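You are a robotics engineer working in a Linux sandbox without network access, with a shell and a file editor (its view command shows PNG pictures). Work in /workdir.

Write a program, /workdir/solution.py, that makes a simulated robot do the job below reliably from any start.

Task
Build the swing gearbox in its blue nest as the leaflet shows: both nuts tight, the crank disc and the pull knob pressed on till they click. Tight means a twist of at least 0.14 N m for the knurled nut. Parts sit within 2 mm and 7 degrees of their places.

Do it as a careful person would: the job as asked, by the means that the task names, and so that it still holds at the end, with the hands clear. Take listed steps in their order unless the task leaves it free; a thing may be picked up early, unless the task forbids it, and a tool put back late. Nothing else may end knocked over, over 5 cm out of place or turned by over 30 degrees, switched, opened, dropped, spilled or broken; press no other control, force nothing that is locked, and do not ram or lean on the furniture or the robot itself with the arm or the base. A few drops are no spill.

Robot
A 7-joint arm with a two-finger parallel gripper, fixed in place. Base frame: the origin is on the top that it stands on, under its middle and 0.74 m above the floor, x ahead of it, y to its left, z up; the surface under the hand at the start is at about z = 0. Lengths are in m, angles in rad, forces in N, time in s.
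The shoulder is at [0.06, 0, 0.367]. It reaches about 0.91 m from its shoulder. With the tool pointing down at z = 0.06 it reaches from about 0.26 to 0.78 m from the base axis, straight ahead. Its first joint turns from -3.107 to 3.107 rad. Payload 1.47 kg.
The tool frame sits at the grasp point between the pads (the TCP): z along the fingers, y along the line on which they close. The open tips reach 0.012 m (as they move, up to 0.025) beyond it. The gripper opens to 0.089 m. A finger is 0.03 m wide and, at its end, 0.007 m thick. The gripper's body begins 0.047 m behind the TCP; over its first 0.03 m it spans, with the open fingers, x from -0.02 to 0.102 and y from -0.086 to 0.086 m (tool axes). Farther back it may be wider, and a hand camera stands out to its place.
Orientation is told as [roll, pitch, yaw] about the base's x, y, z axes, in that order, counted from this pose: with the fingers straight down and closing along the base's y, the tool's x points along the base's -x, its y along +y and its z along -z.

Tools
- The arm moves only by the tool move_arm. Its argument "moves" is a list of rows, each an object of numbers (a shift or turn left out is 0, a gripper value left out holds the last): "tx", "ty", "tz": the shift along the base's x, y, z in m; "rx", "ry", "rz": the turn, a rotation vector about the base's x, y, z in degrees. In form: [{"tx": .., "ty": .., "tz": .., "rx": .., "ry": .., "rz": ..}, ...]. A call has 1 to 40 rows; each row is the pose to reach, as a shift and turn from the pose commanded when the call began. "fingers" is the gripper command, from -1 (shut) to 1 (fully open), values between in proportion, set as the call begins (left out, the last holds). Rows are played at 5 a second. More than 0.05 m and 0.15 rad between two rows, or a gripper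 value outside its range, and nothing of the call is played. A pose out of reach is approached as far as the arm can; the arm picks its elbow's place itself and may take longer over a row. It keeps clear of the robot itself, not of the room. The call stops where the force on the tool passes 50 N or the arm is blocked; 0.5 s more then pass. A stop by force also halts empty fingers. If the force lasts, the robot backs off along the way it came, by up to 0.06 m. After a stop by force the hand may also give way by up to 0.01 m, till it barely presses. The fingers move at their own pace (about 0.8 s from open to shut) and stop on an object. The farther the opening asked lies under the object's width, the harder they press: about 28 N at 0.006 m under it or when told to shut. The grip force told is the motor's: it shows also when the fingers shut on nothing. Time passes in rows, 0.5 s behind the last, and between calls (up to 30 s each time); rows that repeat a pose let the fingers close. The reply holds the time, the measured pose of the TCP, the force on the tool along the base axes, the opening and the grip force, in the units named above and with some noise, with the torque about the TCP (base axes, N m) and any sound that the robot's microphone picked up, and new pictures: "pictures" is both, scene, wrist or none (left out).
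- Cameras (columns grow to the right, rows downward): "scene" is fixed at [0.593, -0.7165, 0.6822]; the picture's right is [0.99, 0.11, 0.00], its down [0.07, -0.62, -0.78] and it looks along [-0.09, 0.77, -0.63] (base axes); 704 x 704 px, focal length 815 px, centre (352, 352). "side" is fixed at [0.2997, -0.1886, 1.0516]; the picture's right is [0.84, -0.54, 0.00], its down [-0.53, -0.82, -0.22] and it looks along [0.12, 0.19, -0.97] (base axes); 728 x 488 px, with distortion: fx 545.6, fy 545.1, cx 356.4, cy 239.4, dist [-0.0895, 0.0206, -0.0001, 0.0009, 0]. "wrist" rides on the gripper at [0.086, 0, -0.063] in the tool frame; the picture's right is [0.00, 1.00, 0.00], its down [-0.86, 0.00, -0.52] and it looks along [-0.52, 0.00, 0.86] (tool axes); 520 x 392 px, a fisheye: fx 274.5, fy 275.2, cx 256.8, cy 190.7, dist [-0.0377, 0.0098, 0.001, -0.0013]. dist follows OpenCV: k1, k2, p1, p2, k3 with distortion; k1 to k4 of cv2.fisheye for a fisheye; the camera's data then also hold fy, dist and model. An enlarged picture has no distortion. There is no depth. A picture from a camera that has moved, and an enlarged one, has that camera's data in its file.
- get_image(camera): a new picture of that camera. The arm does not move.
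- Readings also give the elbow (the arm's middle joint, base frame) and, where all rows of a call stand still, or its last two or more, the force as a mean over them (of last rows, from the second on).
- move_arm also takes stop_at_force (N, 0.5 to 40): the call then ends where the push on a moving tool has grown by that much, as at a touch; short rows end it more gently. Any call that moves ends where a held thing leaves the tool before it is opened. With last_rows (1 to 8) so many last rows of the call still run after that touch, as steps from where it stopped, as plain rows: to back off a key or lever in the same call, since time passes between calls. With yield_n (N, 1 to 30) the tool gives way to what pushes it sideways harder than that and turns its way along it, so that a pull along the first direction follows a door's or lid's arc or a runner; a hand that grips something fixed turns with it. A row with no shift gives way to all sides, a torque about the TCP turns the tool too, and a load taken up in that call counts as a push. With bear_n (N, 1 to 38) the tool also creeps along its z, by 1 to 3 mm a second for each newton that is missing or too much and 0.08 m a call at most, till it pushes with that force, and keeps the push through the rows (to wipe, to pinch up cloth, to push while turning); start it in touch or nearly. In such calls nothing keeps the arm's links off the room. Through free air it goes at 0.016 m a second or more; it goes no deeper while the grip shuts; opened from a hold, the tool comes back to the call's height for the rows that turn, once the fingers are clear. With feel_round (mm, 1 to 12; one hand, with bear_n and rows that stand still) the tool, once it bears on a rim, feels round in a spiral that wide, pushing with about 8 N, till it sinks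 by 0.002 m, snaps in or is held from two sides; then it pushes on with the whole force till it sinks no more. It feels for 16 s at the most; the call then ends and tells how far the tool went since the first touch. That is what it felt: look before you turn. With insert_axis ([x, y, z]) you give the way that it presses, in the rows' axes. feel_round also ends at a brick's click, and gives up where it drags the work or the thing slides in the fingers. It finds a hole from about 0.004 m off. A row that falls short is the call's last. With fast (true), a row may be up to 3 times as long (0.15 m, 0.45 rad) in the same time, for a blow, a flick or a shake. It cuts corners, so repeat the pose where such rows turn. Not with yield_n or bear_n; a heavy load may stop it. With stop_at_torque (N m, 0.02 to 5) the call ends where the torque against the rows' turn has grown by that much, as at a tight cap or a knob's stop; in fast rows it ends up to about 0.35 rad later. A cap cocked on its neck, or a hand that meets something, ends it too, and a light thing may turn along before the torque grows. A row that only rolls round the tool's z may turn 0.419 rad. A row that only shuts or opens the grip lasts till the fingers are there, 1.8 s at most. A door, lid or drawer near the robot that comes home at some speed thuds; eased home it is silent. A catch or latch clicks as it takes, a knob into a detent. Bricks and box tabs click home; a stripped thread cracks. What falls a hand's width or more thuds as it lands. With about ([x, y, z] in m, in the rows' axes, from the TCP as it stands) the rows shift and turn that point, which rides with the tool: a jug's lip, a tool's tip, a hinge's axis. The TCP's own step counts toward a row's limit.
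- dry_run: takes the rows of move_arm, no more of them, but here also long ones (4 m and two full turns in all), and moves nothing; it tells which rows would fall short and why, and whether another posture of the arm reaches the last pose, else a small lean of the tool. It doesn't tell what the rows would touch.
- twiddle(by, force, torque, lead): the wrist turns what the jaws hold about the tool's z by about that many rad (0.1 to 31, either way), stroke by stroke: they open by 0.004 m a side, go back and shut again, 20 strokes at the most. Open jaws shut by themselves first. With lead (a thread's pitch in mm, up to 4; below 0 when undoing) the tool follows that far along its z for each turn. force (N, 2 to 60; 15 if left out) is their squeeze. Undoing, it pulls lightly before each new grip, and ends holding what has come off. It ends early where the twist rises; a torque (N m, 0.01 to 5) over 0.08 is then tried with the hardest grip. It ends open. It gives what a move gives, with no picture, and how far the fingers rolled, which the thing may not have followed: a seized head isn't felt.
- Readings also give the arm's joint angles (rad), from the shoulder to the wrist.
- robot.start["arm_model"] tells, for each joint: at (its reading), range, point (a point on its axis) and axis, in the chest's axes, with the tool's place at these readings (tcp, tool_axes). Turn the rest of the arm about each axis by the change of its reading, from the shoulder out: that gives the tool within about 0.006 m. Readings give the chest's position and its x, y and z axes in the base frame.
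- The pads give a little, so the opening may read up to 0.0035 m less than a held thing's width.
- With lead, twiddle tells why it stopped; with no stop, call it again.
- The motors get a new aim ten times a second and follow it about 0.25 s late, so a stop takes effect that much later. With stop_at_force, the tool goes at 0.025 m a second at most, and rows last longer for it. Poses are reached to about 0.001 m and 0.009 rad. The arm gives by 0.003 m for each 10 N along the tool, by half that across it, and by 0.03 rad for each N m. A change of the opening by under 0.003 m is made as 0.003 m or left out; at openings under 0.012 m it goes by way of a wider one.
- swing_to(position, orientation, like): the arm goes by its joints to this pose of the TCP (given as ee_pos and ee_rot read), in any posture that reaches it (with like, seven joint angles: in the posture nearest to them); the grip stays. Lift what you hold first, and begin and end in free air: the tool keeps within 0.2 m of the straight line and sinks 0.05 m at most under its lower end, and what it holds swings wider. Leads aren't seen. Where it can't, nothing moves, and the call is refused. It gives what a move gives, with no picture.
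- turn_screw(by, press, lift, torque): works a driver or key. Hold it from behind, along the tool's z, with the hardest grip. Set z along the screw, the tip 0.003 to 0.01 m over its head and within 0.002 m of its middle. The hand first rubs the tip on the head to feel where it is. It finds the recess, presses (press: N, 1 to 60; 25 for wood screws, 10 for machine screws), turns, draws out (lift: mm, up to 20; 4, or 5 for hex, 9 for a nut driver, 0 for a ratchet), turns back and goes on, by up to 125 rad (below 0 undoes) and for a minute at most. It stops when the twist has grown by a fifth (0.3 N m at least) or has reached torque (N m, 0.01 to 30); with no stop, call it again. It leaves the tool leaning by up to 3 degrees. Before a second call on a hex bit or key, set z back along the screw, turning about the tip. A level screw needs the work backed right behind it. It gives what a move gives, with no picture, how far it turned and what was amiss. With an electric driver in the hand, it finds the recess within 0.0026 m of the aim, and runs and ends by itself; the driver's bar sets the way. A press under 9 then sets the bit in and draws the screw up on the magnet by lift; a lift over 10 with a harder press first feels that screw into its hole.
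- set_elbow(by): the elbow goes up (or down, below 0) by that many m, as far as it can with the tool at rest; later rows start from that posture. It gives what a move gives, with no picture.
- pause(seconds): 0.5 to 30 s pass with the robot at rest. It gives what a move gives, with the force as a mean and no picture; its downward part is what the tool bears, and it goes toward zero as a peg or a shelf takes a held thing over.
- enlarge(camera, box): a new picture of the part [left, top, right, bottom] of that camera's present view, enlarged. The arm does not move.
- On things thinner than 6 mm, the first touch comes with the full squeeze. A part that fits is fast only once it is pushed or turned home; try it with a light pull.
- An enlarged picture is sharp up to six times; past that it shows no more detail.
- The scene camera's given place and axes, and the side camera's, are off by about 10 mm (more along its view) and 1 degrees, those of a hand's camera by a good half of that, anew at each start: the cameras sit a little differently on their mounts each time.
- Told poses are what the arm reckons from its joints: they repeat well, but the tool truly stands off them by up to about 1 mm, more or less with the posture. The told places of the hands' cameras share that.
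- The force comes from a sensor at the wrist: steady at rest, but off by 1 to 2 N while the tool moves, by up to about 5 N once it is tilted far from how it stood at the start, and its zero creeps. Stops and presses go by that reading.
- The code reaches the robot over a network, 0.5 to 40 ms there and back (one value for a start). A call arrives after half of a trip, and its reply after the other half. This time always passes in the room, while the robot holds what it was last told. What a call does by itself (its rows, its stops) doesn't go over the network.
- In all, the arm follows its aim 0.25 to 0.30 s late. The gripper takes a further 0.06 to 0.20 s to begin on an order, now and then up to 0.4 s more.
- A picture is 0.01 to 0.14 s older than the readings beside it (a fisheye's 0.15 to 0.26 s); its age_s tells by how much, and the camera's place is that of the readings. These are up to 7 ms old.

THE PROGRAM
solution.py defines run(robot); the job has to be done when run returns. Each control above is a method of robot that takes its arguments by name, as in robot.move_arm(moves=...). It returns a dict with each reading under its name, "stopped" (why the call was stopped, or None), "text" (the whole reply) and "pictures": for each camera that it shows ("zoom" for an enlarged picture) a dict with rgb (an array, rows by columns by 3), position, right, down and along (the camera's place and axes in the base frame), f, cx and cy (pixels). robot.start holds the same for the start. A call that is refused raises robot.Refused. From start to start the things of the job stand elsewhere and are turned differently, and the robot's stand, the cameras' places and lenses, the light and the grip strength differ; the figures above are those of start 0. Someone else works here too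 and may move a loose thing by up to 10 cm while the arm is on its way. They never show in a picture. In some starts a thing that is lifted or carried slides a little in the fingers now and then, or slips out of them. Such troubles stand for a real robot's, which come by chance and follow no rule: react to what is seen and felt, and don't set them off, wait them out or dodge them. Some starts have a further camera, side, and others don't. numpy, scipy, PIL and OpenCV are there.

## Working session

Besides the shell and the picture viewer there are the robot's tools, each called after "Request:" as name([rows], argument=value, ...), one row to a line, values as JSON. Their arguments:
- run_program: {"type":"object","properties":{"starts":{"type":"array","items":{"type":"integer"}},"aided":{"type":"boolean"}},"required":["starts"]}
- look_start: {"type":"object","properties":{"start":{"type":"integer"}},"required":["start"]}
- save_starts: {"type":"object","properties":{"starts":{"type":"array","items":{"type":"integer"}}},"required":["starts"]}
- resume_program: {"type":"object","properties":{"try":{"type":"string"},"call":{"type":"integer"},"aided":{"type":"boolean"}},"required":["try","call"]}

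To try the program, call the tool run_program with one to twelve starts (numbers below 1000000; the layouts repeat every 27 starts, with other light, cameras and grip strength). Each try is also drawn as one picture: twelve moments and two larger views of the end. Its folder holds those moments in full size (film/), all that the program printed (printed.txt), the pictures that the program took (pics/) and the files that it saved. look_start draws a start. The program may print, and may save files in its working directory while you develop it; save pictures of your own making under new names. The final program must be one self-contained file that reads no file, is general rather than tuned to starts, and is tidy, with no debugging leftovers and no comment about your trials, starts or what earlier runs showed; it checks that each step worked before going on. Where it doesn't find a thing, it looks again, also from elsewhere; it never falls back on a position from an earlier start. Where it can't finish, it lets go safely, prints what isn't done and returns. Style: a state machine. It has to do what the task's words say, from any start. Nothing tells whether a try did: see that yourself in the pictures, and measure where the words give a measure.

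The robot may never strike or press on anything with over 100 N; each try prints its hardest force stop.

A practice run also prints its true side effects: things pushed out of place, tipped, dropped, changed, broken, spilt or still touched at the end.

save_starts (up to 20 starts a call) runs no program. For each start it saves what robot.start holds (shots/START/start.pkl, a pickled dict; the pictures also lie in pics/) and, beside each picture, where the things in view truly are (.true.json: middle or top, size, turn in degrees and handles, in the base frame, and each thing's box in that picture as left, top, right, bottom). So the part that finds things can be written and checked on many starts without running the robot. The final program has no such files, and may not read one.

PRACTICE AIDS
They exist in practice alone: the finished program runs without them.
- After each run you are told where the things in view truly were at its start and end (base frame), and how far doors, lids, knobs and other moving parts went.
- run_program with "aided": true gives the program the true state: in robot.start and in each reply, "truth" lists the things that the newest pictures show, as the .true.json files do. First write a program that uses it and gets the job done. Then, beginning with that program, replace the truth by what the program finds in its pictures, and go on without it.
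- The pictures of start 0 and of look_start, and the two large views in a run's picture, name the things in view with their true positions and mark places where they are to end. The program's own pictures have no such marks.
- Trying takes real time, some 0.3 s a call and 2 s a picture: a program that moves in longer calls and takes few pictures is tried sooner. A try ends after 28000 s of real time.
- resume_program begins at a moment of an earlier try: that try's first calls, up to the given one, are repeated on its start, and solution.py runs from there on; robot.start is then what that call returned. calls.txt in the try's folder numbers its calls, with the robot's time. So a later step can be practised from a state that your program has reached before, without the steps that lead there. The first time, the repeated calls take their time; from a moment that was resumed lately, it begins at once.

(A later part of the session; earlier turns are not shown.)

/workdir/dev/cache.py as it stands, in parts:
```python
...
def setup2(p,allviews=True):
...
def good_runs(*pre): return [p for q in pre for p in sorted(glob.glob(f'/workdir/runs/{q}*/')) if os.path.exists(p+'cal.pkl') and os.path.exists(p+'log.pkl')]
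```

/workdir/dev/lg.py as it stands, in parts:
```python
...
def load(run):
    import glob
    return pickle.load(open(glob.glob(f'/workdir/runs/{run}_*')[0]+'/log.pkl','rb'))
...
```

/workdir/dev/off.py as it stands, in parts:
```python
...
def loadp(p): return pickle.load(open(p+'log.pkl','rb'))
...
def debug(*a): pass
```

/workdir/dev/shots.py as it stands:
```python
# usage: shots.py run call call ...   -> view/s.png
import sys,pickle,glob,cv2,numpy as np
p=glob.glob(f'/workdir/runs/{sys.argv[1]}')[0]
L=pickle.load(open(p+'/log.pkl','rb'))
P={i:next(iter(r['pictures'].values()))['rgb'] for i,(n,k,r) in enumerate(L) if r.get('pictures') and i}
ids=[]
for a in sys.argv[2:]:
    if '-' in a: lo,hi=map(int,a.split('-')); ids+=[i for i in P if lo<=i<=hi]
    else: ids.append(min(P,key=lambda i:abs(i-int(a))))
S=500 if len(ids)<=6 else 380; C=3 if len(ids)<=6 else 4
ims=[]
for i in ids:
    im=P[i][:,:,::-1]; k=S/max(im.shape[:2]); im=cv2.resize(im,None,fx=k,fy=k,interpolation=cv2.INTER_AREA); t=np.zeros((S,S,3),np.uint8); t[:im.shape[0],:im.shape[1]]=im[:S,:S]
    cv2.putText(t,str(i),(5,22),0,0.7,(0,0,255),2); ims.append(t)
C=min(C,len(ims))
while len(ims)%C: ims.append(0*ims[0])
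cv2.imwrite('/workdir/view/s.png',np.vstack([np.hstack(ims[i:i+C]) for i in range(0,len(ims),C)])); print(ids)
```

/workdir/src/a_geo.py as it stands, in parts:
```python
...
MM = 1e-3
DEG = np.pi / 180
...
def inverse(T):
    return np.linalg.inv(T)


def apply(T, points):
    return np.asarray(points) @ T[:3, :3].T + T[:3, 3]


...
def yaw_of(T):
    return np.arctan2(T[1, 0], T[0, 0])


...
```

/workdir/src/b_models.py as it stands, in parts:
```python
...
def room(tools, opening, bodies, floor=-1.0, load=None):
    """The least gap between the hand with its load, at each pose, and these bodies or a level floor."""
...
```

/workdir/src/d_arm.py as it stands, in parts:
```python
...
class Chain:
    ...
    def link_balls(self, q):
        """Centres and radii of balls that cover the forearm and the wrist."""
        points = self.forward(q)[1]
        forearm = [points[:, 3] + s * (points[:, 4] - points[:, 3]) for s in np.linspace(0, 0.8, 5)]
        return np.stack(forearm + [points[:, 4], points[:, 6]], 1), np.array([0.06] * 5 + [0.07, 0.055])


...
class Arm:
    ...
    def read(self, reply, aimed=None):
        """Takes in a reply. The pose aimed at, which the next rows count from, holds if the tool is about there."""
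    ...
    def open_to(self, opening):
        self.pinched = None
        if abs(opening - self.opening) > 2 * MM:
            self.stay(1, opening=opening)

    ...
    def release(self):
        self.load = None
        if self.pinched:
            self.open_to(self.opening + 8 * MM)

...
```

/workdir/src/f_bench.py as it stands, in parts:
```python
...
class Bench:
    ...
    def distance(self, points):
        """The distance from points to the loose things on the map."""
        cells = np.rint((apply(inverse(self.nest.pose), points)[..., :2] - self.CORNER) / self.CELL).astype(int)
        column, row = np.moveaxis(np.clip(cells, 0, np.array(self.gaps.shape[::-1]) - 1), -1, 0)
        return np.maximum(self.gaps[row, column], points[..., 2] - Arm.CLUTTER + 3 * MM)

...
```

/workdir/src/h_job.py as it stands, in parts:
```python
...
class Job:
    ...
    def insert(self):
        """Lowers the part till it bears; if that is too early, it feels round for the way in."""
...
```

Request:
run_program(starts=[116,117,119,132,113,120,126,130,131,134,111,115], aided=true)

```text
start 116: the program ran to its end; ended at 849 s after 334 calls; force stops 0; side effects: none; picture: runs/023_start116/film.png
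truly, at the start (base frame, m): crank gear middle [0.345, -0.054, 0.017], turned 98.0 degrees; idler gear middle [0.271, -0.323, 0.01], turned -135.0 degrees; worm gear middle [0.39, 0.102, 0.018], turned -179.0 degrees; steel worm middle [0.21, -0.316, 0.004], turned -152.0 degrees; gearbox cover middle [0.305, -0.45, 0.014], turned -170.0 degrees; knurled nut middle [0.053, -0.285, 0.006], turned -108.0 degrees; knurled nut middle [0.173, -0.469, 0.006], turned 171.0 degrees; crank disc middle [0.285, -0.066, 0.009], turned 39.0 degrees; pull knob middle [0.037, -0.333, 0.01], turned 142.0 degrees; gearbox plate middle [0.204, -0.142, 0.028], turned -94.0 degrees; gearbox leaflet middle [0.49, -0.147, 0.133], turned -94.0 degrees
truly, at the end (base frame, m): crank gear middle [0.202, -0.169, 0.031], turned 97.0 degrees; idler gear middle [0.204, -0.143, 0.024], turned -154.0 degrees; worm gear middle [0.206, -0.117, 0.032], turned -39.0 degrees; steel worm middle [0.207, -0.098, 0.028], turned -94.0 degrees; gearbox cover middle [0.204, -0.143, 0.027], turned -94.0 degrees; knurled nut middle [0.183, -0.132, 0.045], turned -100.0 degrees; knurled nut middle [0.22, -0.191, 0.045], turned -130.0 degrees; crank disc middle [0.202, -0.169, 0.049], turned -96.0 degrees; pull knob middle [0.206, -0.117, 0.052], turned -158.0 degrees; gearbox plate middle [0.204, -0.143, 0.028], turned -94.0 degrees; gearbox leaflet middle [0.49, -0.147, 0.133], turned -94.0 degrees
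approach: the black crank gear is no longer where it was
aim: the knurled nut lies askew in the fingers
The gearbox is built.
calls 335 clock 848.7 wall 1473 cpu 47

start 117: the program ran to its end; ended at 666 s after 307 calls; force stops 0; side effects: none; picture: runs/023_start117/film.png
truly, at the start (base frame, m): crank gear middle [0.404, -0.157, 0.017], turned 112.0 degrees; idler gear middle [0.407, -0.257, 0.01], turned -57.0 degrees; worm gear middle [0.317, 0.051, 0.018], turned 105.0 degrees; steel worm middle [0.481, -0.09, 0.004], turned 147.0 degrees; gearbox cover middle [0.378, -0.535, 0.014], turned 35.0 degrees; knurled nut middle [0.283, -0.222, 0.006], turned 131.0 degrees; knurled nut middle [0.221, -0.581, 0.006], turned -68.0 degrees; crank disc middle [0.316, -0.704, 0.009], turned -108.0 degrees; pull knob middle [0.282, -0.503, 0.01], turned -2.0 degrees; gearbox leaflet middle [0.569, -0.33, 0.133], turned -90.0 degrees
truly, at the end (base frame, m): crank gear middle [0.287, -0.364, 0.031], turned 60.0 degrees; idler gear middle [0.288, -0.338, 0.024], turned 124.0 degrees; worm gear middle [0.287, -0.312, 0.032], turned -3.0 degrees; steel worm middle [0.288, -0.293, 0.028], turned 90.0 degrees; gearbox cover middle [0.287, -0.338, 0.027], turned -89.0 degrees; knurled nut middle [0.266, -0.329, 0.045], turned 118.0 degrees; knurled nut middle [0.307, -0.384, 0.045], turned -36.0 degrees; crank disc middle [0.287, -0.364, 0.049], turned -95.0 degrees; pull knob middle [0.287, -0.312, 0.052], turned -14.0 degrees; gearbox plate middle [0.287, -0.338, 0.028], turned -89.0 degrees; gearbox leaflet middle [0.569, -0.33, 0.133], turned -90.0 degrees
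aim: the steel worm lies askew in the fingers
grasp: the fingers did not close on the white gear
The gearbox is built.
calls 308 clock 666.1 wall 1271 cpu 40

start 119: the program ran to its end; ended at 770 s after 411 calls; force stops 0; side effects: none; picture: runs/023_start119/film.png
truly, at the start (base frame, m): crank gear middle [0.356, -0.019, 0.017], turned 80.0 degrees; idler gear middle [0.323, -0.244, 0.01], turned 59.0 degrees; worm gear middle [0.232, 0.167, 0.018], turned 168.0 degrees; steel worm middle [0.15, -0.177, 0.004], turned 110.0 degrees; gearbox cover middle [0.274, -0.516, 0.014], turned -125.0 degrees; knurled nut middle [0.21, -0.412, 0.006], turned 138.0 degrees; knurled nut middle [0.031, -0.229, 0.006], turned 3.0 degrees; crank disc middle [0.138, -0.291, 0.009], turned -65.0 degrees; pull knob middle [0.082, -0.388, 0.01], turned -46.0 degrees; gearbox leaflet middle [0.488, -0.153, 0.133], turned -96.0 degrees; gearbox plate middle [0.219, -0.164, 0.028], turned -97.0 degrees
truly, at the end (base frame, m): crank gear middle [0.216, -0.19, 0.031], turned -3.0 degrees; idler gear middle [0.219, -0.165, 0.024], turned -10.0 degrees; worm gear middle [0.223, -0.139, 0.032], turned 130.0 degrees; steel worm middle [0.225, -0.121, 0.028], turned 83.0 degrees; gearbox cover middle [0.219, -0.165, 0.027], turned -97.0 degrees; knurled nut middle [0.232, -0.214, 0.045], turned 146.0 degrees; knurled nut middle [0.199, -0.153, 0.045], turned 38.0 degrees; crank disc middle [0.216, -0.19, 0.049], turned -101.0 degrees; pull knob middle [0.223, -0.139, 0.052], turned 22.0 degrees; gearbox plate middle [0.219, -0.165, 0.028], turned -97.0 degrees; gearbox leaflet middle [0.488, -0.153, 0.133], turned -96.0 degrees
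grasp: the fingers did not get down round the steel worm
The gearbox is built.
calls 412 clock 769.8 wall 1384 cpu 46

start 132: the program ran to its end; ended at 756 s after 381 calls; force stops 0; side effects: none; picture: runs/023_start132/film.png
truly, at the start (base frame, m): crank gear middle [0.157, 0.433, 0.017], turned -85.0 degrees; idler gear middle [0.204, 0.343, 0.01], turned -77.0 degrees; worm gear middle [0.36, 0.156, 0.018], turned -122.0 degrees; steel worm middle [-0.042, 0.252, 0.004], turned 56.0 degrees; gearbox cover middle [0.495, -0.012, 0.014], turned 153.0 degrees; knurled nut middle [0.432, 0.086, 0.006], turned -52.0 degrees; knurled nut middle [0.266, 0.033, 0.006], turned -80.0 degrees; crank disc middle [0.279, -0.027, 0.009], turned -55.0 degrees; pull knob middle [0.464, -0.174, 0.01], turned 23.0 degrees; gearbox leaflet middle [0.545, 0.196, 0.133], turned -44.0 degrees; gearbox plate middle [0.326, 0.078, 0.028], turned -38.0 degrees
truly, at the end (base frame, m): crank gear middle [0.346, 0.062, 0.031], turned -96.0 degrees; idler gear middle [0.326, 0.078, 0.024], turned -86.0 degrees; worm gear middle [0.306, 0.095, 0.032], turned -100.0 degrees; steel worm middle [0.291, 0.106, 0.028], turned 141.0 degrees; gearbox cover middle [0.326, 0.078, 0.027], turned -38.0 degrees; knurled nut middle [0.375, 0.064, 0.045], turned -72.0 degrees; knurled nut middle [0.306, 0.067, 0.045], turned -81.0 degrees; crank disc middle [0.346, 0.062, 0.049], turned -44.0 degrees; pull knob middle [0.306, 0.095, 0.052], turned 92.0 degrees; gearbox plate middle [0.326, 0.078, 0.028], turned -39.0 degrees; gearbox leaflet middle [0.545, 0.196, 0.133], turned -44.0 degrees
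approach: there is no way to take the steel worm
The gearbox is built.
calls 382 clock 755.8 wall 1296 cpu 48

start 113: the program ran to its end; ended at 696 s after 331 calls; force stops 0; side effects: none; picture: runs/023_start113/film.png
truly, at the start (base frame, m): crank gear middle [0.261, 0.353, 0.017], turned -74.0 degrees; idler gear middle [0.037, 0.308, 0.01], turned -168.0 degrees; worm gear middle [0.311, 0.15, 0.018], turned -65.0 degrees; steel worm middle [0.374, 0.076, 0.004], turned -164.0 degrees; gearbox cover middle [0.473, -0.127, 0.014], turned -99.0 degrees; knurled nut middle [0.542, -0.242, 0.006], turned -51.0 degrees; knurled nut middle [0.583, -0.168, 0.006], turned -11.0 degrees; crank disc middle [0.178, -0.114, 0.009], turned 141.0 degrees; pull knob middle [0.43, -0.257, 0.01], turned 130.0 degrees; gearbox leaflet middle [0.498, 0.169, 0.133], turned -49.0 degrees; gearbox plate middle [0.304, 0.019, 0.028], turned -51.0 degrees
truly, at the end (base frame, m): crank gear middle [0.32, -0.002, 0.031], turned -163.0 degrees; idler gear middle [0.304, 0.019, 0.024], turned 139.0 degrees; worm gear middle [0.288, 0.039, 0.032], turned -152.0 degrees; steel worm middle [0.276, 0.053, 0.028], turned 129.0 degrees; gearbox cover middle [0.304, 0.019, 0.027], turned -51.0 degrees; knurled nut middle [0.348, -0.006, 0.045], turned -101.0 degrees; knurled nut middle [0.282, 0.012, 0.045], turned -75.0 degrees; crank disc middle [0.32, -0.002, 0.049], turned -45.0 degrees; pull knob middle [0.288, 0.039, 0.052], turned 159.0 degrees; gearbox plate middle [0.304, 0.019, 0.028], turned -51.0 degrees; gearbox leaflet middle [0.498, 0.169, 0.133], turned -49.0 degrees
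approach: the yellow idler gear is no longer where it was
The gearbox is built.
calls 332 clock 696.1 wall 1224 cpu 57

start 120: the program ran to its end; ended at 625 s after 289 calls; force stops 0; side effects: none; picture: runs/023_start120/film.png
truly, at the start (base frame, m): crank gear middle [0.381, -0.342, 0.017], turned -6.0 degrees; idler gear middle [0.395, -0.102, 0.01], turned 62.0 degrees; worm gear middle [0.366, 0.105, 0.018], turned -18.0 degrees; steel worm middle [0.14, -0.233, 0.004], turned 146.0 degrees; gearbox cover middle [0.026, -0.544, 0.014], turned -164.0 degrees; knurled nut middle [0.189, -0.234, 0.006], turned -77.0 degrees; knurled nut middle [0.318, -0.406, 0.006], turned 140.0 degrees; crank disc middle [0.04, -0.294, 0.009], turned -56.0 degrees; pull knob middle [0.334, -0.17, 0.01], turned -160.0 degrees; gearbox leaflet middle [0.541, -0.246, 0.133], turned -92.0 degrees; gearbox plate middle [0.261, -0.248, 0.028], turned -90.0 degrees
truly, at the end (base frame, m): crank gear middle [0.26, -0.273, 0.031], turned 13.0 degrees; worm gear middle [0.26, -0.221, 0.032], turned -157.0 degrees; steel worm middle [0.261, -0.203, 0.028], turned 89.0 degrees; gearbox cover middle [0.26, -0.247, 0.027], turned -90.0 degrees; knurled nut middle [0.239, -0.238, 0.045], turned -77.0 degrees; knurled nut middle [0.279, -0.294, 0.045], turned 144.0 degrees; crank disc middle [0.26, -0.273, 0.049], turned -80.0 degrees; pull knob middle [0.26, -0.221, 0.052], turned 168.0 degrees; gearbox plate middle [0.26, -0.247, 0.028], turned -90.0 degrees; gearbox leaflet middle [0.541, -0.246, 0.133], turned -92.0 degrees
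The gearbox is built.
calls 290 clock 625.0 wall 1134 cpu 22

start 126: the program ran to its end; ended at 603 s after 272 calls; force stops 0; side effects: none; picture: runs/023_start126/film.png
truly, at the start (base frame, m): crank gear middle [0.435, 0.009, 0.017], turned -45.0 degrees; idler gear middle [0.312, 0.116, 0.01], turned 82.0 degrees; worm gear middle [0.177, 0.208, 0.024], turned 40.0 degrees; steel worm middle [0.396, -0.163, 0.004], turned -121.0 degrees; gearbox cover middle [0.573, -0.209, 0.014], turned 92.0 degrees; knurled nut middle [0.43, -0.102, 0.006], turned 66.0 degrees; knurled nut middle [0.264, -0.178, 0.006], turned 72.0 degrees; crank disc middle [0.411, -0.282, 0.009], turned 14.0 degrees; pull knob middle [0.402, 0.075, 0.01], turned 15.0 degrees; gearbox plate middle [0.309, 0.011, 0.028], turned -49.0 degrees
truly, at the end (base frame, m): crank gear middle [0.326, -0.009, 0.031], turned -38.0 degrees; idler gear middle [0.309, 0.011, 0.024], turned 42.0 degrees; worm gear middle [0.292, 0.031, 0.032], turned -56.0 degrees; steel worm middle [0.279, 0.044, 0.028], turned -49.0 degrees; gearbox cover middle [0.309, 0.011, 0.027], turned -49.0 degrees; knurled nut middle [0.355, -0.012, 0.045], turned 66.0 degrees; knurled nut middle [0.287, 0.003, 0.045], turned 102.0 degrees; crank disc middle [0.326, -0.009, 0.049], turned -53.0 degrees; pull knob middle [0.292, 0.031, 0.052], turned 26.0 degrees; gearbox plate middle [0.309, 0.011, 0.028], turned -49.0 degrees; gearbox leaflet middle [0.514, 0.196, 0.133], turned -52.0 degrees
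The gearbox is built.
calls 273 clock 603.2 wall 1167 cpu 33

start 130: the program ran to its end; ended at 619 s after 295 calls; force stops 0; side effects: none; picture: runs/023_start130/film.png
truly, at the start (base frame, m): crank gear middle [-0.006, 0.354, 0.017], turned -28.0 degrees; idler gear middle [0.305, 0.372, 0.01], turned 22.0 degrees; worm gear middle [0.478, 0.182, 0.018], turned 58.0 degrees; steel worm middle [0.004, 0.426, 0.004], turned -43.0 degrees; gearbox cover middle [0.626, 0.411, 0.014], turned -130.0 degrees; knurled nut middle [0.624, 0.13, 0.006], turned 63.0 degrees; knurled nut middle [0.605, 0.254, 0.006], turned -136.0 degrees; crank disc middle [0.675, 0.239, 0.009], turned 94.0 degrees; pull knob middle [0.424, 0.052, 0.01], turned -43.0 degrees; gearbox plate middle [0.357, 0.261, 0.028], turned -3.0 degrees; gearbox leaflet middle [0.295, 0.535, 0.133], turned -7.0 degrees
truly, at the end (base frame, m): crank gear middle [0.383, 0.259, 0.031], turned -70.0 degrees; idler gear middle [0.357, 0.261, 0.024], turned -18.0 degrees; worm gear middle [0.331, 0.262, 0.032], turned 72.0 degrees; steel worm middle [0.313, 0.264, 0.028], turned 177.0 degrees; gearbox cover middle [0.357, 0.261, 0.027], turned -3.0 degrees; knurled nut middle [0.347, 0.24, 0.045], turned 34.0 degrees; knurled nut middle [0.405, 0.277, 0.045], turned -147.0 degrees; crank disc middle [0.383, 0.259, 0.049], turned -17.0 degrees; pull knob middle [0.331, 0.262, 0.052], turned -22.0 degrees; gearbox plate middle [0.357, 0.261, 0.028], turned -3.0 degrees; gearbox leaflet middle [0.295, 0.535, 0.133], turned -7.0 degrees
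carry: the black crank gear slipped out of the fingers
The gearbox is built.
calls 296 clock 618.7 wall 1136 cpu 28

start 131: the program ran to its end; ended at 735 s after 345 calls; force stops 0; side effects: none; picture: runs/023_start131/film.png
truly, at the start (base frame, m): crank gear middle [0.515, 0.031, 0.017], turned -106.0 degrees; idler gear middle [0.449, 0.314, 0.01], turned 36.0 degrees; worm gear middle [0.334, 0.326, 0.018], turned 68.0 degrees; steel worm middle [0.396, 0.159, 0.004], turned 2.0 degrees; gearbox cover middle [0.68, -0.334, 0.014], turned 63.0 degrees; knurled nut middle [0.511, -0.17, 0.006], turned 82.0 degrees; knurled nut middle [0.332, -0.116, 0.006], turned -171.0 degrees; crank disc middle [0.629, -0.073, 0.009], turned -133.0 degrees; pull knob middle [0.587, -0.257, 0.01], turned -79.0 degrees; gearbox plate middle [0.439, -0.051, 0.028], turned -45.0 degrees; gearbox leaflet middle [0.64, 0.137, 0.133], turned -42.0 degrees
truly, at the end (base frame, m): crank gear middle [0.457, -0.07, 0.031], turned -107.0 degrees; idler gear middle [0.438, -0.051, 0.024], turned -44.0 degrees; worm gear middle [0.42, -0.032, 0.032], turned -29.0 degrees; steel worm middle [0.407, -0.018, 0.028], turned -45.0 degrees; gearbox cover middle [0.439, -0.051, 0.027], turned -45.0 degrees; knurled nut middle [0.485, -0.071, 0.045], turned 81.0 degrees; knurled nut middle [0.417, -0.06, 0.045], turned 160.0 degrees; crank disc middle [0.457, -0.07, 0.049], turned -44.0 degrees; pull knob middle [0.42, -0.032, 0.052], turned -108.0 degrees; gearbox plate middle [0.439, -0.051, 0.028], turned -45.0 degrees; gearbox leaflet middle [0.636, 0.134, 0.133], turned -41.0 degrees
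approach: there is no way to take the yellow idler gear
approach: there is no way to take the yellow idler gear
approach: there is no way to take the yellow idler gear
The gearbox is built.
calls 346 clock 734.5 wall 1319 cpu 62

start 134: the program ran to its end; ended at 708 s after 328 calls; force stops 0; side effects: none; picture: runs/023_start134/film.png
truly, at the start (base frame, m): crank gear middle [0.603, 0.43, 0.017], turned -143.0 degrees; idler gear middle [0.709, 0.153, 0.01], turned 111.0 degrees; worm gear middle [0.379, 0.085, 0.018], turned -154.0 degrees; steel worm middle [0.581, 0.073, 0.004], turned 155.0 degrees; gearbox cover middle [0.401, -0.109, 0.014], turned -149.0 degrees; knurled nut middle [0.329, -0.006, 0.006], turned -3.0 degrees; knurled nut middle [0.327, 0.057, 0.006], turned -126.0 degrees; crank disc middle [0.542, -0.039, 0.009], turned -74.0 degrees; pull knob middle [0.261, 0.054, 0.01], turned 171.0 degrees; gearbox leaflet middle [0.709, -0.066, 0.133], turned -138.0 degrees; gearbox plate middle [0.52, 0.138, 0.028], turned -136.0 degrees
truly, at the end (base frame, m): crank gear middle [0.502, 0.119, 0.031], turned -61.0 degrees; idler gear middle [0.521, 0.138, 0.024], turned -166.0 degrees; worm gear middle [0.539, 0.156, 0.032], turned 156.0 degrees; steel worm middle [0.552, 0.169, 0.028], turned -136.0 degrees; gearbox cover middle [0.521, 0.137, 0.027], turned -136.0 degrees; knurled nut middle [0.5, 0.091, 0.045], turned 34.0 degrees; knurled nut middle [0.512, 0.159, 0.045], turned -106.0 degrees; crank disc middle [0.502, 0.119, 0.049], turned -126.0 degrees; pull knob middle [0.539, 0.156, 0.052], turned 157.0 degrees; gearbox plate middle [0.521, 0.138, 0.028], turned -136.0 degrees; gearbox leaflet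 middle [0.709, -0.066, 0.133], turned -138.0 degrees
carry: stopped on the way: the held thing left the tool; the commanded pose is now the measured one
The gearbox is built.
calls 329 clock 707.8 wall 1281 cpu 51

start 111: the program ran to its end; ended at 748 s after 403 calls; force stops 0; side effects: gb crank on the floor; picture: runs/023_start111/film.png
truly, at the start (base frame, m): crank gear middle [0.356, 0.399, 0.017], turned -80.0 degrees; idler gear middle [0.27, 0.407, 0.01], turned 132.0 degrees; worm gear middle [0.183, 0.457, 0.018], turned -171.0 degrees; steel worm middle [0.105, 0.392, 0.006], turned -159.0 degrees; gearbox cover middle [0.607, 0.417, 0.014], turned -23.0 degrees; knurled nut middle [0.509, 0.285, 0.006], turned -176.0 degrees; knurled nut middle [0.301, 0.22, 0.006], turned -22.0 degrees; crank disc middle [0.513, 0.208, 0.009], turned 137.0 degrees; pull knob middle [0.468, 0.274, 0.01], turned -165.0 degrees; gearbox plate middle [0.336, 0.302, 0.028], turned 0.0 degrees; gearbox leaflet middle [0.351, 0.589, 0.133], turned 0.0 degrees
truly, at the end (base frame, m): crank gear middle [0.362, 0.301, 0.031], turned -99.0 degrees; idler gear middle [0.336, 0.302, 0.024], turned 133.0 degrees; worm gear middle [0.31, 0.302, 0.032], turned -152.0 degrees; steel worm middle [0.291, 0.303, 0.028], turned 0.0 degrees; gearbox cover middle [0.336, 0.302, 0.027], turned 0.0 degrees; knurled nut middle [0.383, 0.32, 0.045], turned -165.0 degrees; knurled nut middle [0.327, 0.28, 0.045], turned 7.0 degrees; crank disc middle [0.601, -0.489, -0.643], turned -64.0 degrees; pull knob middle [0.31, 0.302, 0.052], turned -165.0 degrees; gearbox plate middle [0.336, 0.302, 0.028], turned 0.0 degrees; gearbox leaflet middle [0.351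, 0.589, 0.133], turned 0.0 degrees
carry: the crank disc slipped out of the fingers
look_round: the crank disc was not found
look_round: the crank disc was not found
look_round: the crank disc was not found
Not done: crank disc
calls 404 clock 747.8 wall 1308 cpu 32

start 115: the program ran to its end; ended at 676 s after 327 calls; force stops 0; side effects: none; picture: runs/023_start115/film.png
truly, at the start (base frame, m): crank gear middle [0.302, -0.116, 0.017], turned 162.0 degrees; idler gear middle [0.376, -0.007, 0.01], turned -20.0 degrees; worm gear middle [0.177, 0.165, 0.018], turned 92.0 degrees; steel worm middle [0.222, -0.315, 0.01], turned -1.0 degrees; gearbox cover middle [0.04, -0.527, 0.014], turned 156.0 degrees; knurled nut middle [0.327, -0.258, 0.006], turned 28.0 degrees; knurled nut middle [0.273, -0.422, 0.006], turned -36.0 degrees; crank disc middle [-0.024, -0.209, 0.009], turned -171.0 degrees; pull knob middle [0.123, -0.437, 0.01], turned -84.0 degrees
truly, at the end (base frame, m): crank gear middle [0.2, -0.244, 0.031], turned 113.0 degrees; idler gear middle [0.202, -0.218, 0.024], turned -79.0 degrees; worm gear middle [0.205, -0.192, 0.032], turned -22.0 degrees; steel worm middle [0.206, -0.174, 0.028], turned -95.0 degrees; gearbox cover middle [0.202, -0.218, 0.027], turned -96.0 degrees; knurled nut middle [0.182, -0.207, 0.045], turned -33.0 degrees; knurled nut middle [0.216, -0.267, 0.045], turned -17.0 degrees; crank disc middle [0.2, -0.244, 0.049], turned -100.0 degrees; pull knob middle [0.205, -0.192, 0.052], turned -105.0 degrees; gearbox plate middle [0.202, -0.218, 0.028], turned -96.0 degrees; gearbox leaflet middle [0.473, -0.284, 0.133], turned -93.0 degrees
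aim: the steel worm lies askew in the fingers
The gearbox is built.
calls 328 clock 676.5 wall 1214 cpu 36
```

```bash
cd /workdir && cat > dev/ctx.sh <<'E'
#!/bin/sh
# ctx.sh RUN pattern before after [nth]
n=$(grep -n "$2" runs/$1/debug.txt | sed -n "${5:-1}p" | cut -d: -f1)
sed -n "$((n-$3>0?n-$3:1)),$((n+$4))p" runs/$1/debug.txt | sed "s/ w[0-9]* c[0-9]* / /; s/{'mean force[^}]*}//; s/'stop_at_force'/saf/" | cut -c1-${6:-190}
E
chmod +x dev/ctx.sh; dev/ctx.sh 023_start111 "TROUBLE" 16 12; echo; dev/ctx.sh 023_start131 "TROUBLE" 8 62
```

```text
  #259 swing  t585.7 p[0.4591, 0.2516, 0.1322] r[0.   0.   2.44] F[0.1, 0.1, -0.2] o0.0 g22.7    dq 0.03
  #261 enlarge
identify crank disc [[0.8, 0.98], [0.88, 0.98]] 2 0.8 0.98 [0.512 0.208 0.009] 0
STATE approach
  #262 move_1 {'fingers': -0.236} t589.2 p[0.4592, 0.2515, 0.1321] r[0.   0.   2.44] F[0.0, -0.2, -0.2] o0.0341 g0.1   
  #263 swing  t591.2 p[0.5115, 0.2075, 0.0689] r[ 0.    0.   -2.89] F[0.0, 0.2, -0.6] o0.0341 g0.1    dq 0.01
grip 0.025 0 0.57 1.02 [ 0.433  0.555 -0.001  2.125 -0.002  0.462  0.183]
  #265 enlarge
identify crank disc [[0.79, 0.98], [0.78, 0.98]] 2 0.79 0.98 [0.512 0.208 0.009] 0
STATE grasp
  #266 move_1  t593.2 p[0.5119, 0.2077, 0.0688] r[ 0.    0.   -2.98] F[0.4, 0.0, -0.2] o0.0341 g0.0   
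  #267 move_9 {saf: 3.5} t595.6 p[0.5121, 0.2083, 0.0272] r[ 0.    0.   -2.98] F[0.2, 0.2, -0.1] o0.0341 g0.1   
  #268 move_1 {'fingers': -0.618} t597.3 p[0.512, 0.2084, 0.0272] r[ 0.    0.   -2.98] F[0.1, 0.2, 0.0] o0.0249 g27.2   
  #269 move_4 {saf: 12} t599.3 p[0.5118, 0.2079, 0.0679] r[ 0.    0.   -2.98] F[-0.1, 0.3, -0.4] o0.0172 g0.2  stopped in row 4: the held thing left the tool; the commanded pose is now the m
  #270 move_1 {saf: 12} t600.1 p[0.5116, 0.2077, 0.0723] r[ 0.    0.   -2.98] F[0.1, 0.1, -0.3] o0.0172 g0.0   
STATE carry
TROUBLE the crank disc slipped out of the fingers
STATE recover
  #271 move_1 {'fingers': -0.434} t601.0 p[0.5116, 0.2077, 0.0723] r[ 0.    0.   -2.98] F[0.1, -0.1, -0.4] o0.0255 g0.8   
STATE find
STATE look_round
  #272 swing  t602.4 p[0.5376, 0.2085, 0.2471] r[0.   0.   3.14] F[0.2, 0.1, 0.0] o0.0255 g0.2    dq 0.04
  #274 enlarge
  #275 get_image
STATE find
STATE look_round
  #276 swing  t606.4 p[0.3399, 0.2754, 0.2457] r[0.   0.   1.74] F[0.2, 0.2, -0.2] o0.0255 g0.6    dq 0.01
  #278 enlarge
  #279 get_image

STATE find
  #73 swing  t91.5 p[0.3591, -0.057, 0.2966] r[-0.  -0.   0.7] F[0.1, 0.3, -0.1] o0.02 g0.1    dq 0.04
  #74 swing  t93.6 p[0.439, 0.1075, 0.2382] r[ 0.   -0.    1.05] F[0.0, -0.3, 0.1] o0.02 g0.1    dq 0.02
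  #75 swing  t95.7 p[0.4073, 0.3172, 0.1817] r[ 0.  -0.   1.4] F[0.4, 0.1, 0.1] o0.02 g0.1    dq 0.01
  #76 swing  t97.6 p[0.4508, 0.3599, 0.1312] r[ 0.  -0.   1.4] F[-0.2, -0.3, 0.1] o0.02 g0.1    dq 0.00
  #78 enlarge
identify yellow idler gear [[0.7, 1.0], [0.71, 1.0]] 2 0.7 1.0 [0.448 0.313 0.011] 0
STATE approach
TROUBLE there is no way to take the yellow idler gear
STATE recover
STATE find
STATE look_round
  #79 swing  t103.9 p[0.4072, 0.3093, 0.205] r[ 0.  -0.   1.4] F[0.0, 0.0, 0.0] o0.02 g0.1    dq 0.01
  #80 swing  t105.0 p[0.4472, 0.3344, 0.2469] r[ 0.  -0.   1.4] F[0.1, -0.2, -0.1] o0.02 g0.1    dq 0.01
  #82 enlarge
  #83 get_image
STATE find
  #84 swing  t108.3 p[0.4361, 0.3825, 0.1348] r[ 0.   -0.    1.74] F[-0.1, 0.1, -0.1] o0.02 g0.1    dq 0.00
  #86 enlarge
identify yellow idler gear [[0.67, 0.99], [0.5, 0.99], [0.48, 0.99]] 59 0.67 0.99 [0.448 0.313 0.01 ] 0
STATE approach
TROUBLE there is no way to take the yellow idler gear
STATE recover
STATE find
STATE look_round
  #87 swing  t117.7 p[0.4413, 0.3571, 0.246] r[ 0.   -0.    1.74] F[0.2, 0.1, 0.1] o0.02 g0.1    dq 0.02
  #89 enlarge
  #90 get_image
STATE find
  #91 swing  t120.3 p[0.4367, 0.3842, 0.1341] r[0.   0.   1.74] F[0.1, -0.1, 0.1] o0.02 g0.1    dq 0.00
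  #93 enlarge
identify yellow idler gear [[0.67, 0.99], [0.42, 0.98], [0.47, 0.97]] 59 0.67 0.99 [0.448 0.314 0.011] 0
STATE approach
TROUBLE there is no way to take the yellow idler gear
STATE recover
STATE find
STATE look_round
  #94 swing  t129.3 p[0.4421, 0.3594, 0.2469] r[-0.   -0.    1.74] F[0.1, 0.3, 0.1] o0.02 g0.1    dq 0.02
  #96 enlarge
  #97 get_image
STATE find
  #98 swing  t132.1 p[0.3992, 0.3263, 0.2138] r[-0.06 -0.28  1.26] F[1.2, -0.1, -0.4] o0.02 g0.0    dq 0.02
  #99 swing  t133.6 p[0.4448, 0.3118, 0.1527] r[-0.01 -0.52  0.7 ] F[1.3, -1.2, -0.7] o0.02 g0.1    dq 0.08
  #101 enlarge
  #102 swing  t136.0 p[0.4119, 0.3479, 0.1421] r[-0.23 -0.33  1.45] F[0.9, -0.8, -1.0] o0.02 g0.0    dq 0.03
  #103 swing  t137.2 p[0.3872, 0.3539, 0.1335] r[-0.26 -0.04  2.1 ] F[1.8, -1.2, -0.7] o0.02 g0.0    dq 0.02
  #105 enlarge
  #106 swing  t140.5 p[0.2916, 0.2034, 0.1493] r[-0.07  0.11  3.13] F[0.5, -0.2, -0.1] o0.02 g0.0    dq 0.02
  #107 swing  t142.6 p[0.4109, 0.2529, 0.1346] r[ 0.   0.  -2.1] F[-0.3, -0.6, -0.1] o0.02 g0.0    dq 0.03
  #109 enlarge
identify yellow idler gear [[0.65, 0.92], [0.27, 0.59], [0.28, 0.54]] 64 0.65 0.92 [0.448 0.313 0.011] 0
STATE approach
  #110 swing  t155.5 p[0.4589, 0.2879, 0.4345] r[ 0.   0.  -2.1] F[0.0, 0.0, -0.2] o0.02 g0.0    dq 0.06
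  #111 swing  t156.5 p[0.4645, 0.3, 0.4235] r[ 0.    0.   -2.34] F[0.2, 0.1, 0.0] o0.02 g0.0    dq 0.07
  #112 swing  t157.6 p[0.4687, 0.3124, 0.4124] r[ 0.01  0.01 -2.6 ] F[-0.1, 0.0, 0.1] o0.02 g0.2    dq 0.07
  #113 swing  t158.7 p[0.4721, 0.324, 0.4021] r[ 0.01  0.02 -2.84] F[0.1, -0.3, 0.0] o0.02 g0.1    dq 0.07
  #114 swing  t159.8 p[0.4758, 0.3353, 0.3917] r[ 0.01  0.03 -3.1 ] F[0.1, 0.1, -0.2] o0.02 g0.0    dq 0.06
  #115 swing  t160.9 p[0.4787, 0.3467, 0.3806] r[0.01 0.04 2.95] F[-0.1, 0.0, 0.1] o0.02 g0.1    dq 0.05
  #116 swing  t161.9 p[0.4802, 0.3585, 0.3706] r[0.   0.06 2.7 ] F[-0.1, 0.0, 0.2] o0.02 g0.1    dq 0.04
  #117 swing  t163.7 p[0.435, 0.3194, 0.0701] r[0.   0.06 2.7 ] F[0.0, 0.2, -0.2] o0.02 g0.2    dq 0.01
grip 0.012 3 2.2 4.0 [ 0.759  0.536 -0.042  2.164 -0.067  0.42   1.227]
  #119 enlarge
identify yellow idler gear [[0.65, 0.81], [0.27, 0.66], [0.3, 0.5]] 64 0.65 0.81 [0.449 0.313 0.011] 0
STATE grasp
  #120 move_1  t177.2 p[0.4361, 0.3193, 0.0711] r[-0.    0.05  2.7 ] F[-0.2, 0.4, -0.3] o0.02 g0.1   
  #121 move_7 {saf: 3.5} t179.2 p[0.4378, 0.3181, 0.039] r[-0.    0.05  2.7 ] F[0.0, 0.0, 0.2] o0.02 g0.0   
  #122 move_1 {'fingers': -0.91} t180.4 p[0.4377, 0.318, 0.0388] r[-0.01  0.05  2.7 ] F[-0.2, 0.1, 0.2] o0.0121 g19.1   
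  #123 move_4 {saf: 12} t182.7 p[0.4377, 0.3183, 0.0821] r[-0.    0.05  2.7 ] F[0.2, 0.1, -0.1] o0.0121 g18.5   
STATE carry
  #124 swing  t185.0 p[0.4829, 0.3571, 0.383] r[-0.01  0.05  2.7 ] F[-0.1, 0.3, 0.0] o0.0121 g18.5    dq 0.00
  #125 swing  t185.9 p[0.5131, 0.2878, 0.3836] r[-0.    0.05  2.47] F[-0.1, 0.0, -0.1] o0.0121 g18.9    dq 0.07
```

```bash
cd /workdir && ./py - <<'E'
from dev.cache import *
L=loadp(R('023_start111'))
for i in range(265,300):
    n,k,r=L[i]
    t=[(t['centre'],t['tilt']) for t in r.get('truth',[]) if t['name']=='crank disc'] if r.get('pictures') else ''
    if t or r.get('heard'): print(i,n,r.get('clock'),t,r.get('heard'))
E
python dev/shots.py 023_start111 265 274 275 279 283 287
```

```text
265 enlarge None [([0.513, 0.208, 0.009], 0)] None
274 enlarge None [([0.54, 0.209, 0.23], 16)] None
275 get_image None [([0.54, 0.209, 0.23], 16)] None
278 enlarge None [([0.342, 0.274, 0.23], 16)] None
279 get_image None [([0.342, 0.274, 0.23], 16)] None
282 enlarge None [([0.273, 0.482, 0.116], 16)] None
285 enlarge None [([0.248, 0.476, 0.113], 16)] None
288 enlarge None [([0.338, 0.328, 0.229], 16)] None
289 get_image None [([0.338, 0.328, 0.229], 16)] None
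292 enlarge None [([0.614, 0.332, 0.245], 16)] None
293 get_image None [([0.614, 0.332, 0.245], 16)] None
296 enlarge None [([0.655, 0.118, 0.23], 16)] None
297 get_image None [([0.655, 0.118, 0.23], 16)] None
[265, 274, 275, 279, 282, 288]
```

View /workdir/view/s.png

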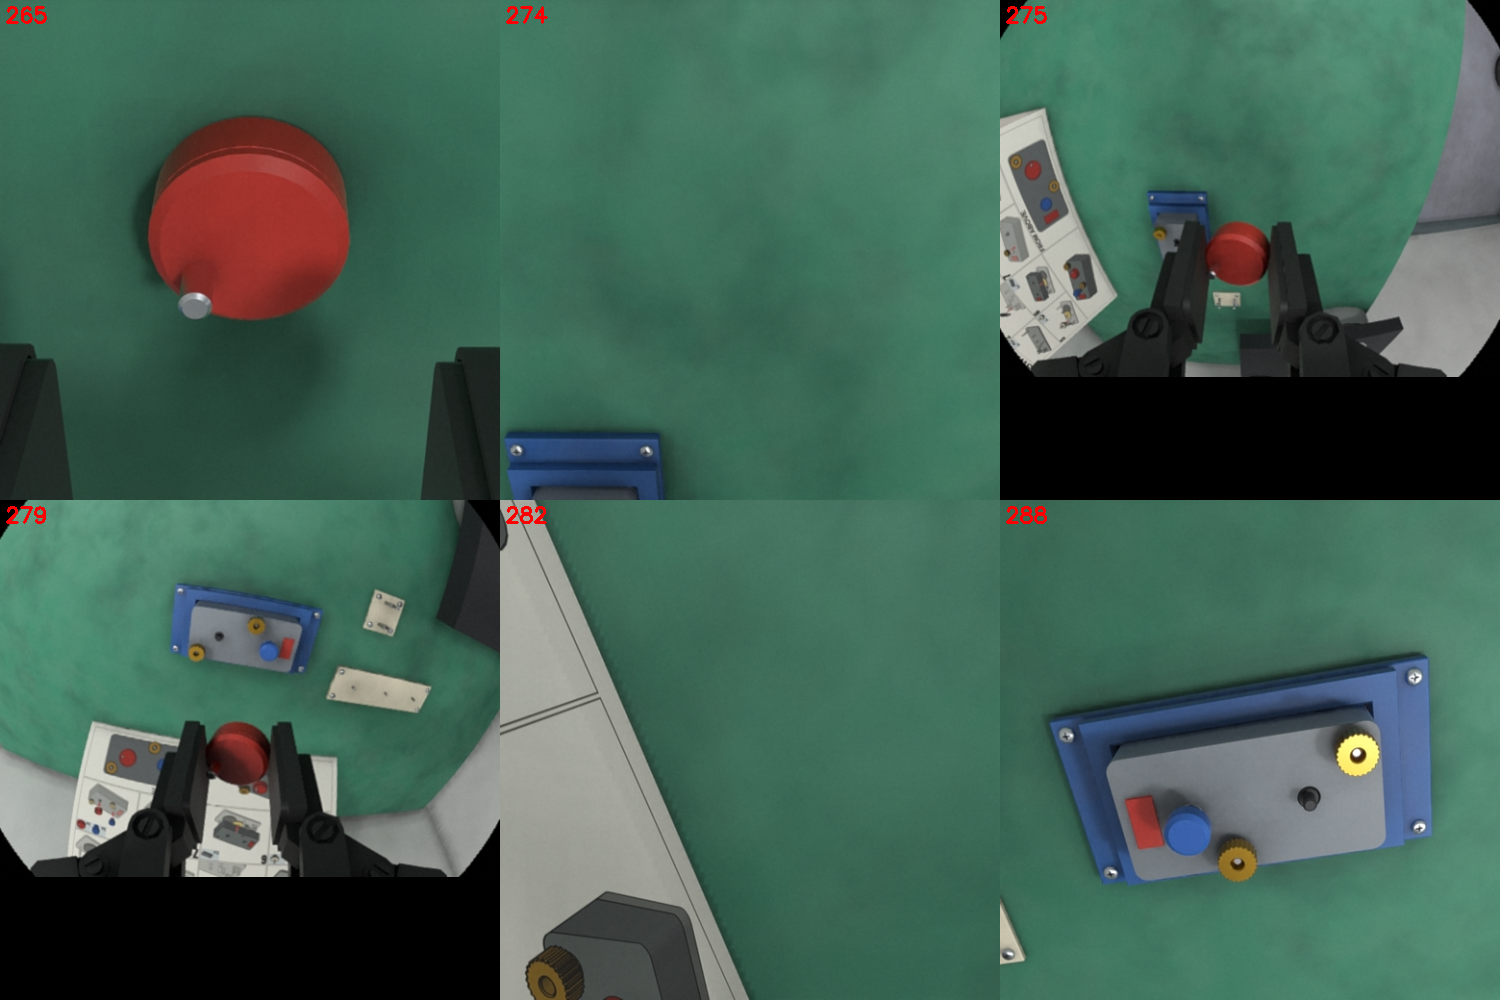

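```bash
cd /workdir && cat > /tmp/e.py <<'E'
import sys; sys.path.insert(0,'dev'); from sub import sub
sub('d_arm.py',[("self.open_to(self.opening + 8 * MM)","self.open_to(max(self.opening, self.pinched) + 8 * MM)")])
E
python /tmp/e.py; ./py - <<'E'
from dev.cache import *
for p in good_runs('023'):
    L=loadp(p); last=None
    for i,(n,k,r) in enumerate(L):
        t=[(t['centre'],t['yaw']) for t in r.get('truth',[]) if t['name']=='gearbox leaflet'] if r.get('pictures') else ''
        if t:
            if last and t!=last[1]: print(p[-13:],last,i,t)
            last=(i,t)
    leaf=pickle.load(open(p+'cal.pkl','rb'))[3]
    t=next(t for n,k,r in L for t in r.get('truth',[]) if t['name']=='gearbox leaflet')
    print(p[-13:],apply(inverse(leaf),t['centre'])/MM,round(yaw_of(leaf)/DEG-t['yaw'],1))
    j,V=setup2(p); worst=[]
    for i,(n,k,r) in enumerate(L):
        if 'ee_pos' in r:
            j.arm.read(r); worst.append((round(min(room([j.arm.tool],j.arm.opening,j.arm.furniture)[0],min(b.distance(j.arm.chain.link_balls(j.arm.q[None])[0][0]).min()-0.07 for b in j.arm.furniture))/MM),i))
    print('    nearest',sorted(worst)[:5])
E
```

```text
023_start111/ [ -2.47  95.29 133.3 ] -0.2
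    nearest [(22, 101), (22, 328), (22, 329), (23, 318), (23, 319)]
023_start113/ [  0.62  94.62 133.22] -0.3
    nearest [(10, 55), (10, 56), (29, 57), (33, 27), (34, 54)]
023_start115/ [ -0.81  94.98 133.16] -0.1
    nearest [(13, 23), (14, 22), (22, 81), (22, 82), (28, 178)]
023_start116/ [ -1.03  94.76 132.99] -0.1
    nearest [(25, 28), (25, 29), (30, 106), (34, 107), (39, 99)]
023_start117/ [ -1.05  94.67 133.12] 0.1
    nearest [(-22, 0), (-21, 1), (7, 23), (9, 24), (11, 25)]
023_start119/ [ -0.88  96.09 132.62] 0.1
    nearest [(27, 67), (27, 68), (33, 70), (33, 75), (34, 76)]
023_start120/ [ -1.06  95.39 132.92] 0.4
    nearest [(35, 69), (37, 46), (38, 70), (41, 47), (50, 65)]
023_start126/ [ -0.04  96.52 133.  ] 0.3
    nearest [(46, 216), (47, 217), (52, 209), (52, 210), (54, 45)]
023_start130/ [ -0.33  95.13 132.99] -0.3
    nearest [(35, 21), (38, 22), (40, 24), (42, 84), (45, 85)]
023_start131/ (119, [([0.64, 0.137, 0.133], -42.0)]) 133 [([0.636, 0.134, 0.133], -41.0)]
023_start131/ [  0.98  96.31 133.16] -0.0
    nearest [(-3, 121), (-3, 122), (1, 123), (2, 120), (3, 117)]
023_start132/ [  0.87  94.93 132.94] 0.3
    nearest [(16, 17), (16, 18), (17, 24), (17, 25), (18, 34)]
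023_start134/ [ -0.84  95.31 133.12] 0.3
    nearest [(20, 300), (20, 301), (31, 21), (31, 22), (38, 115)]
```

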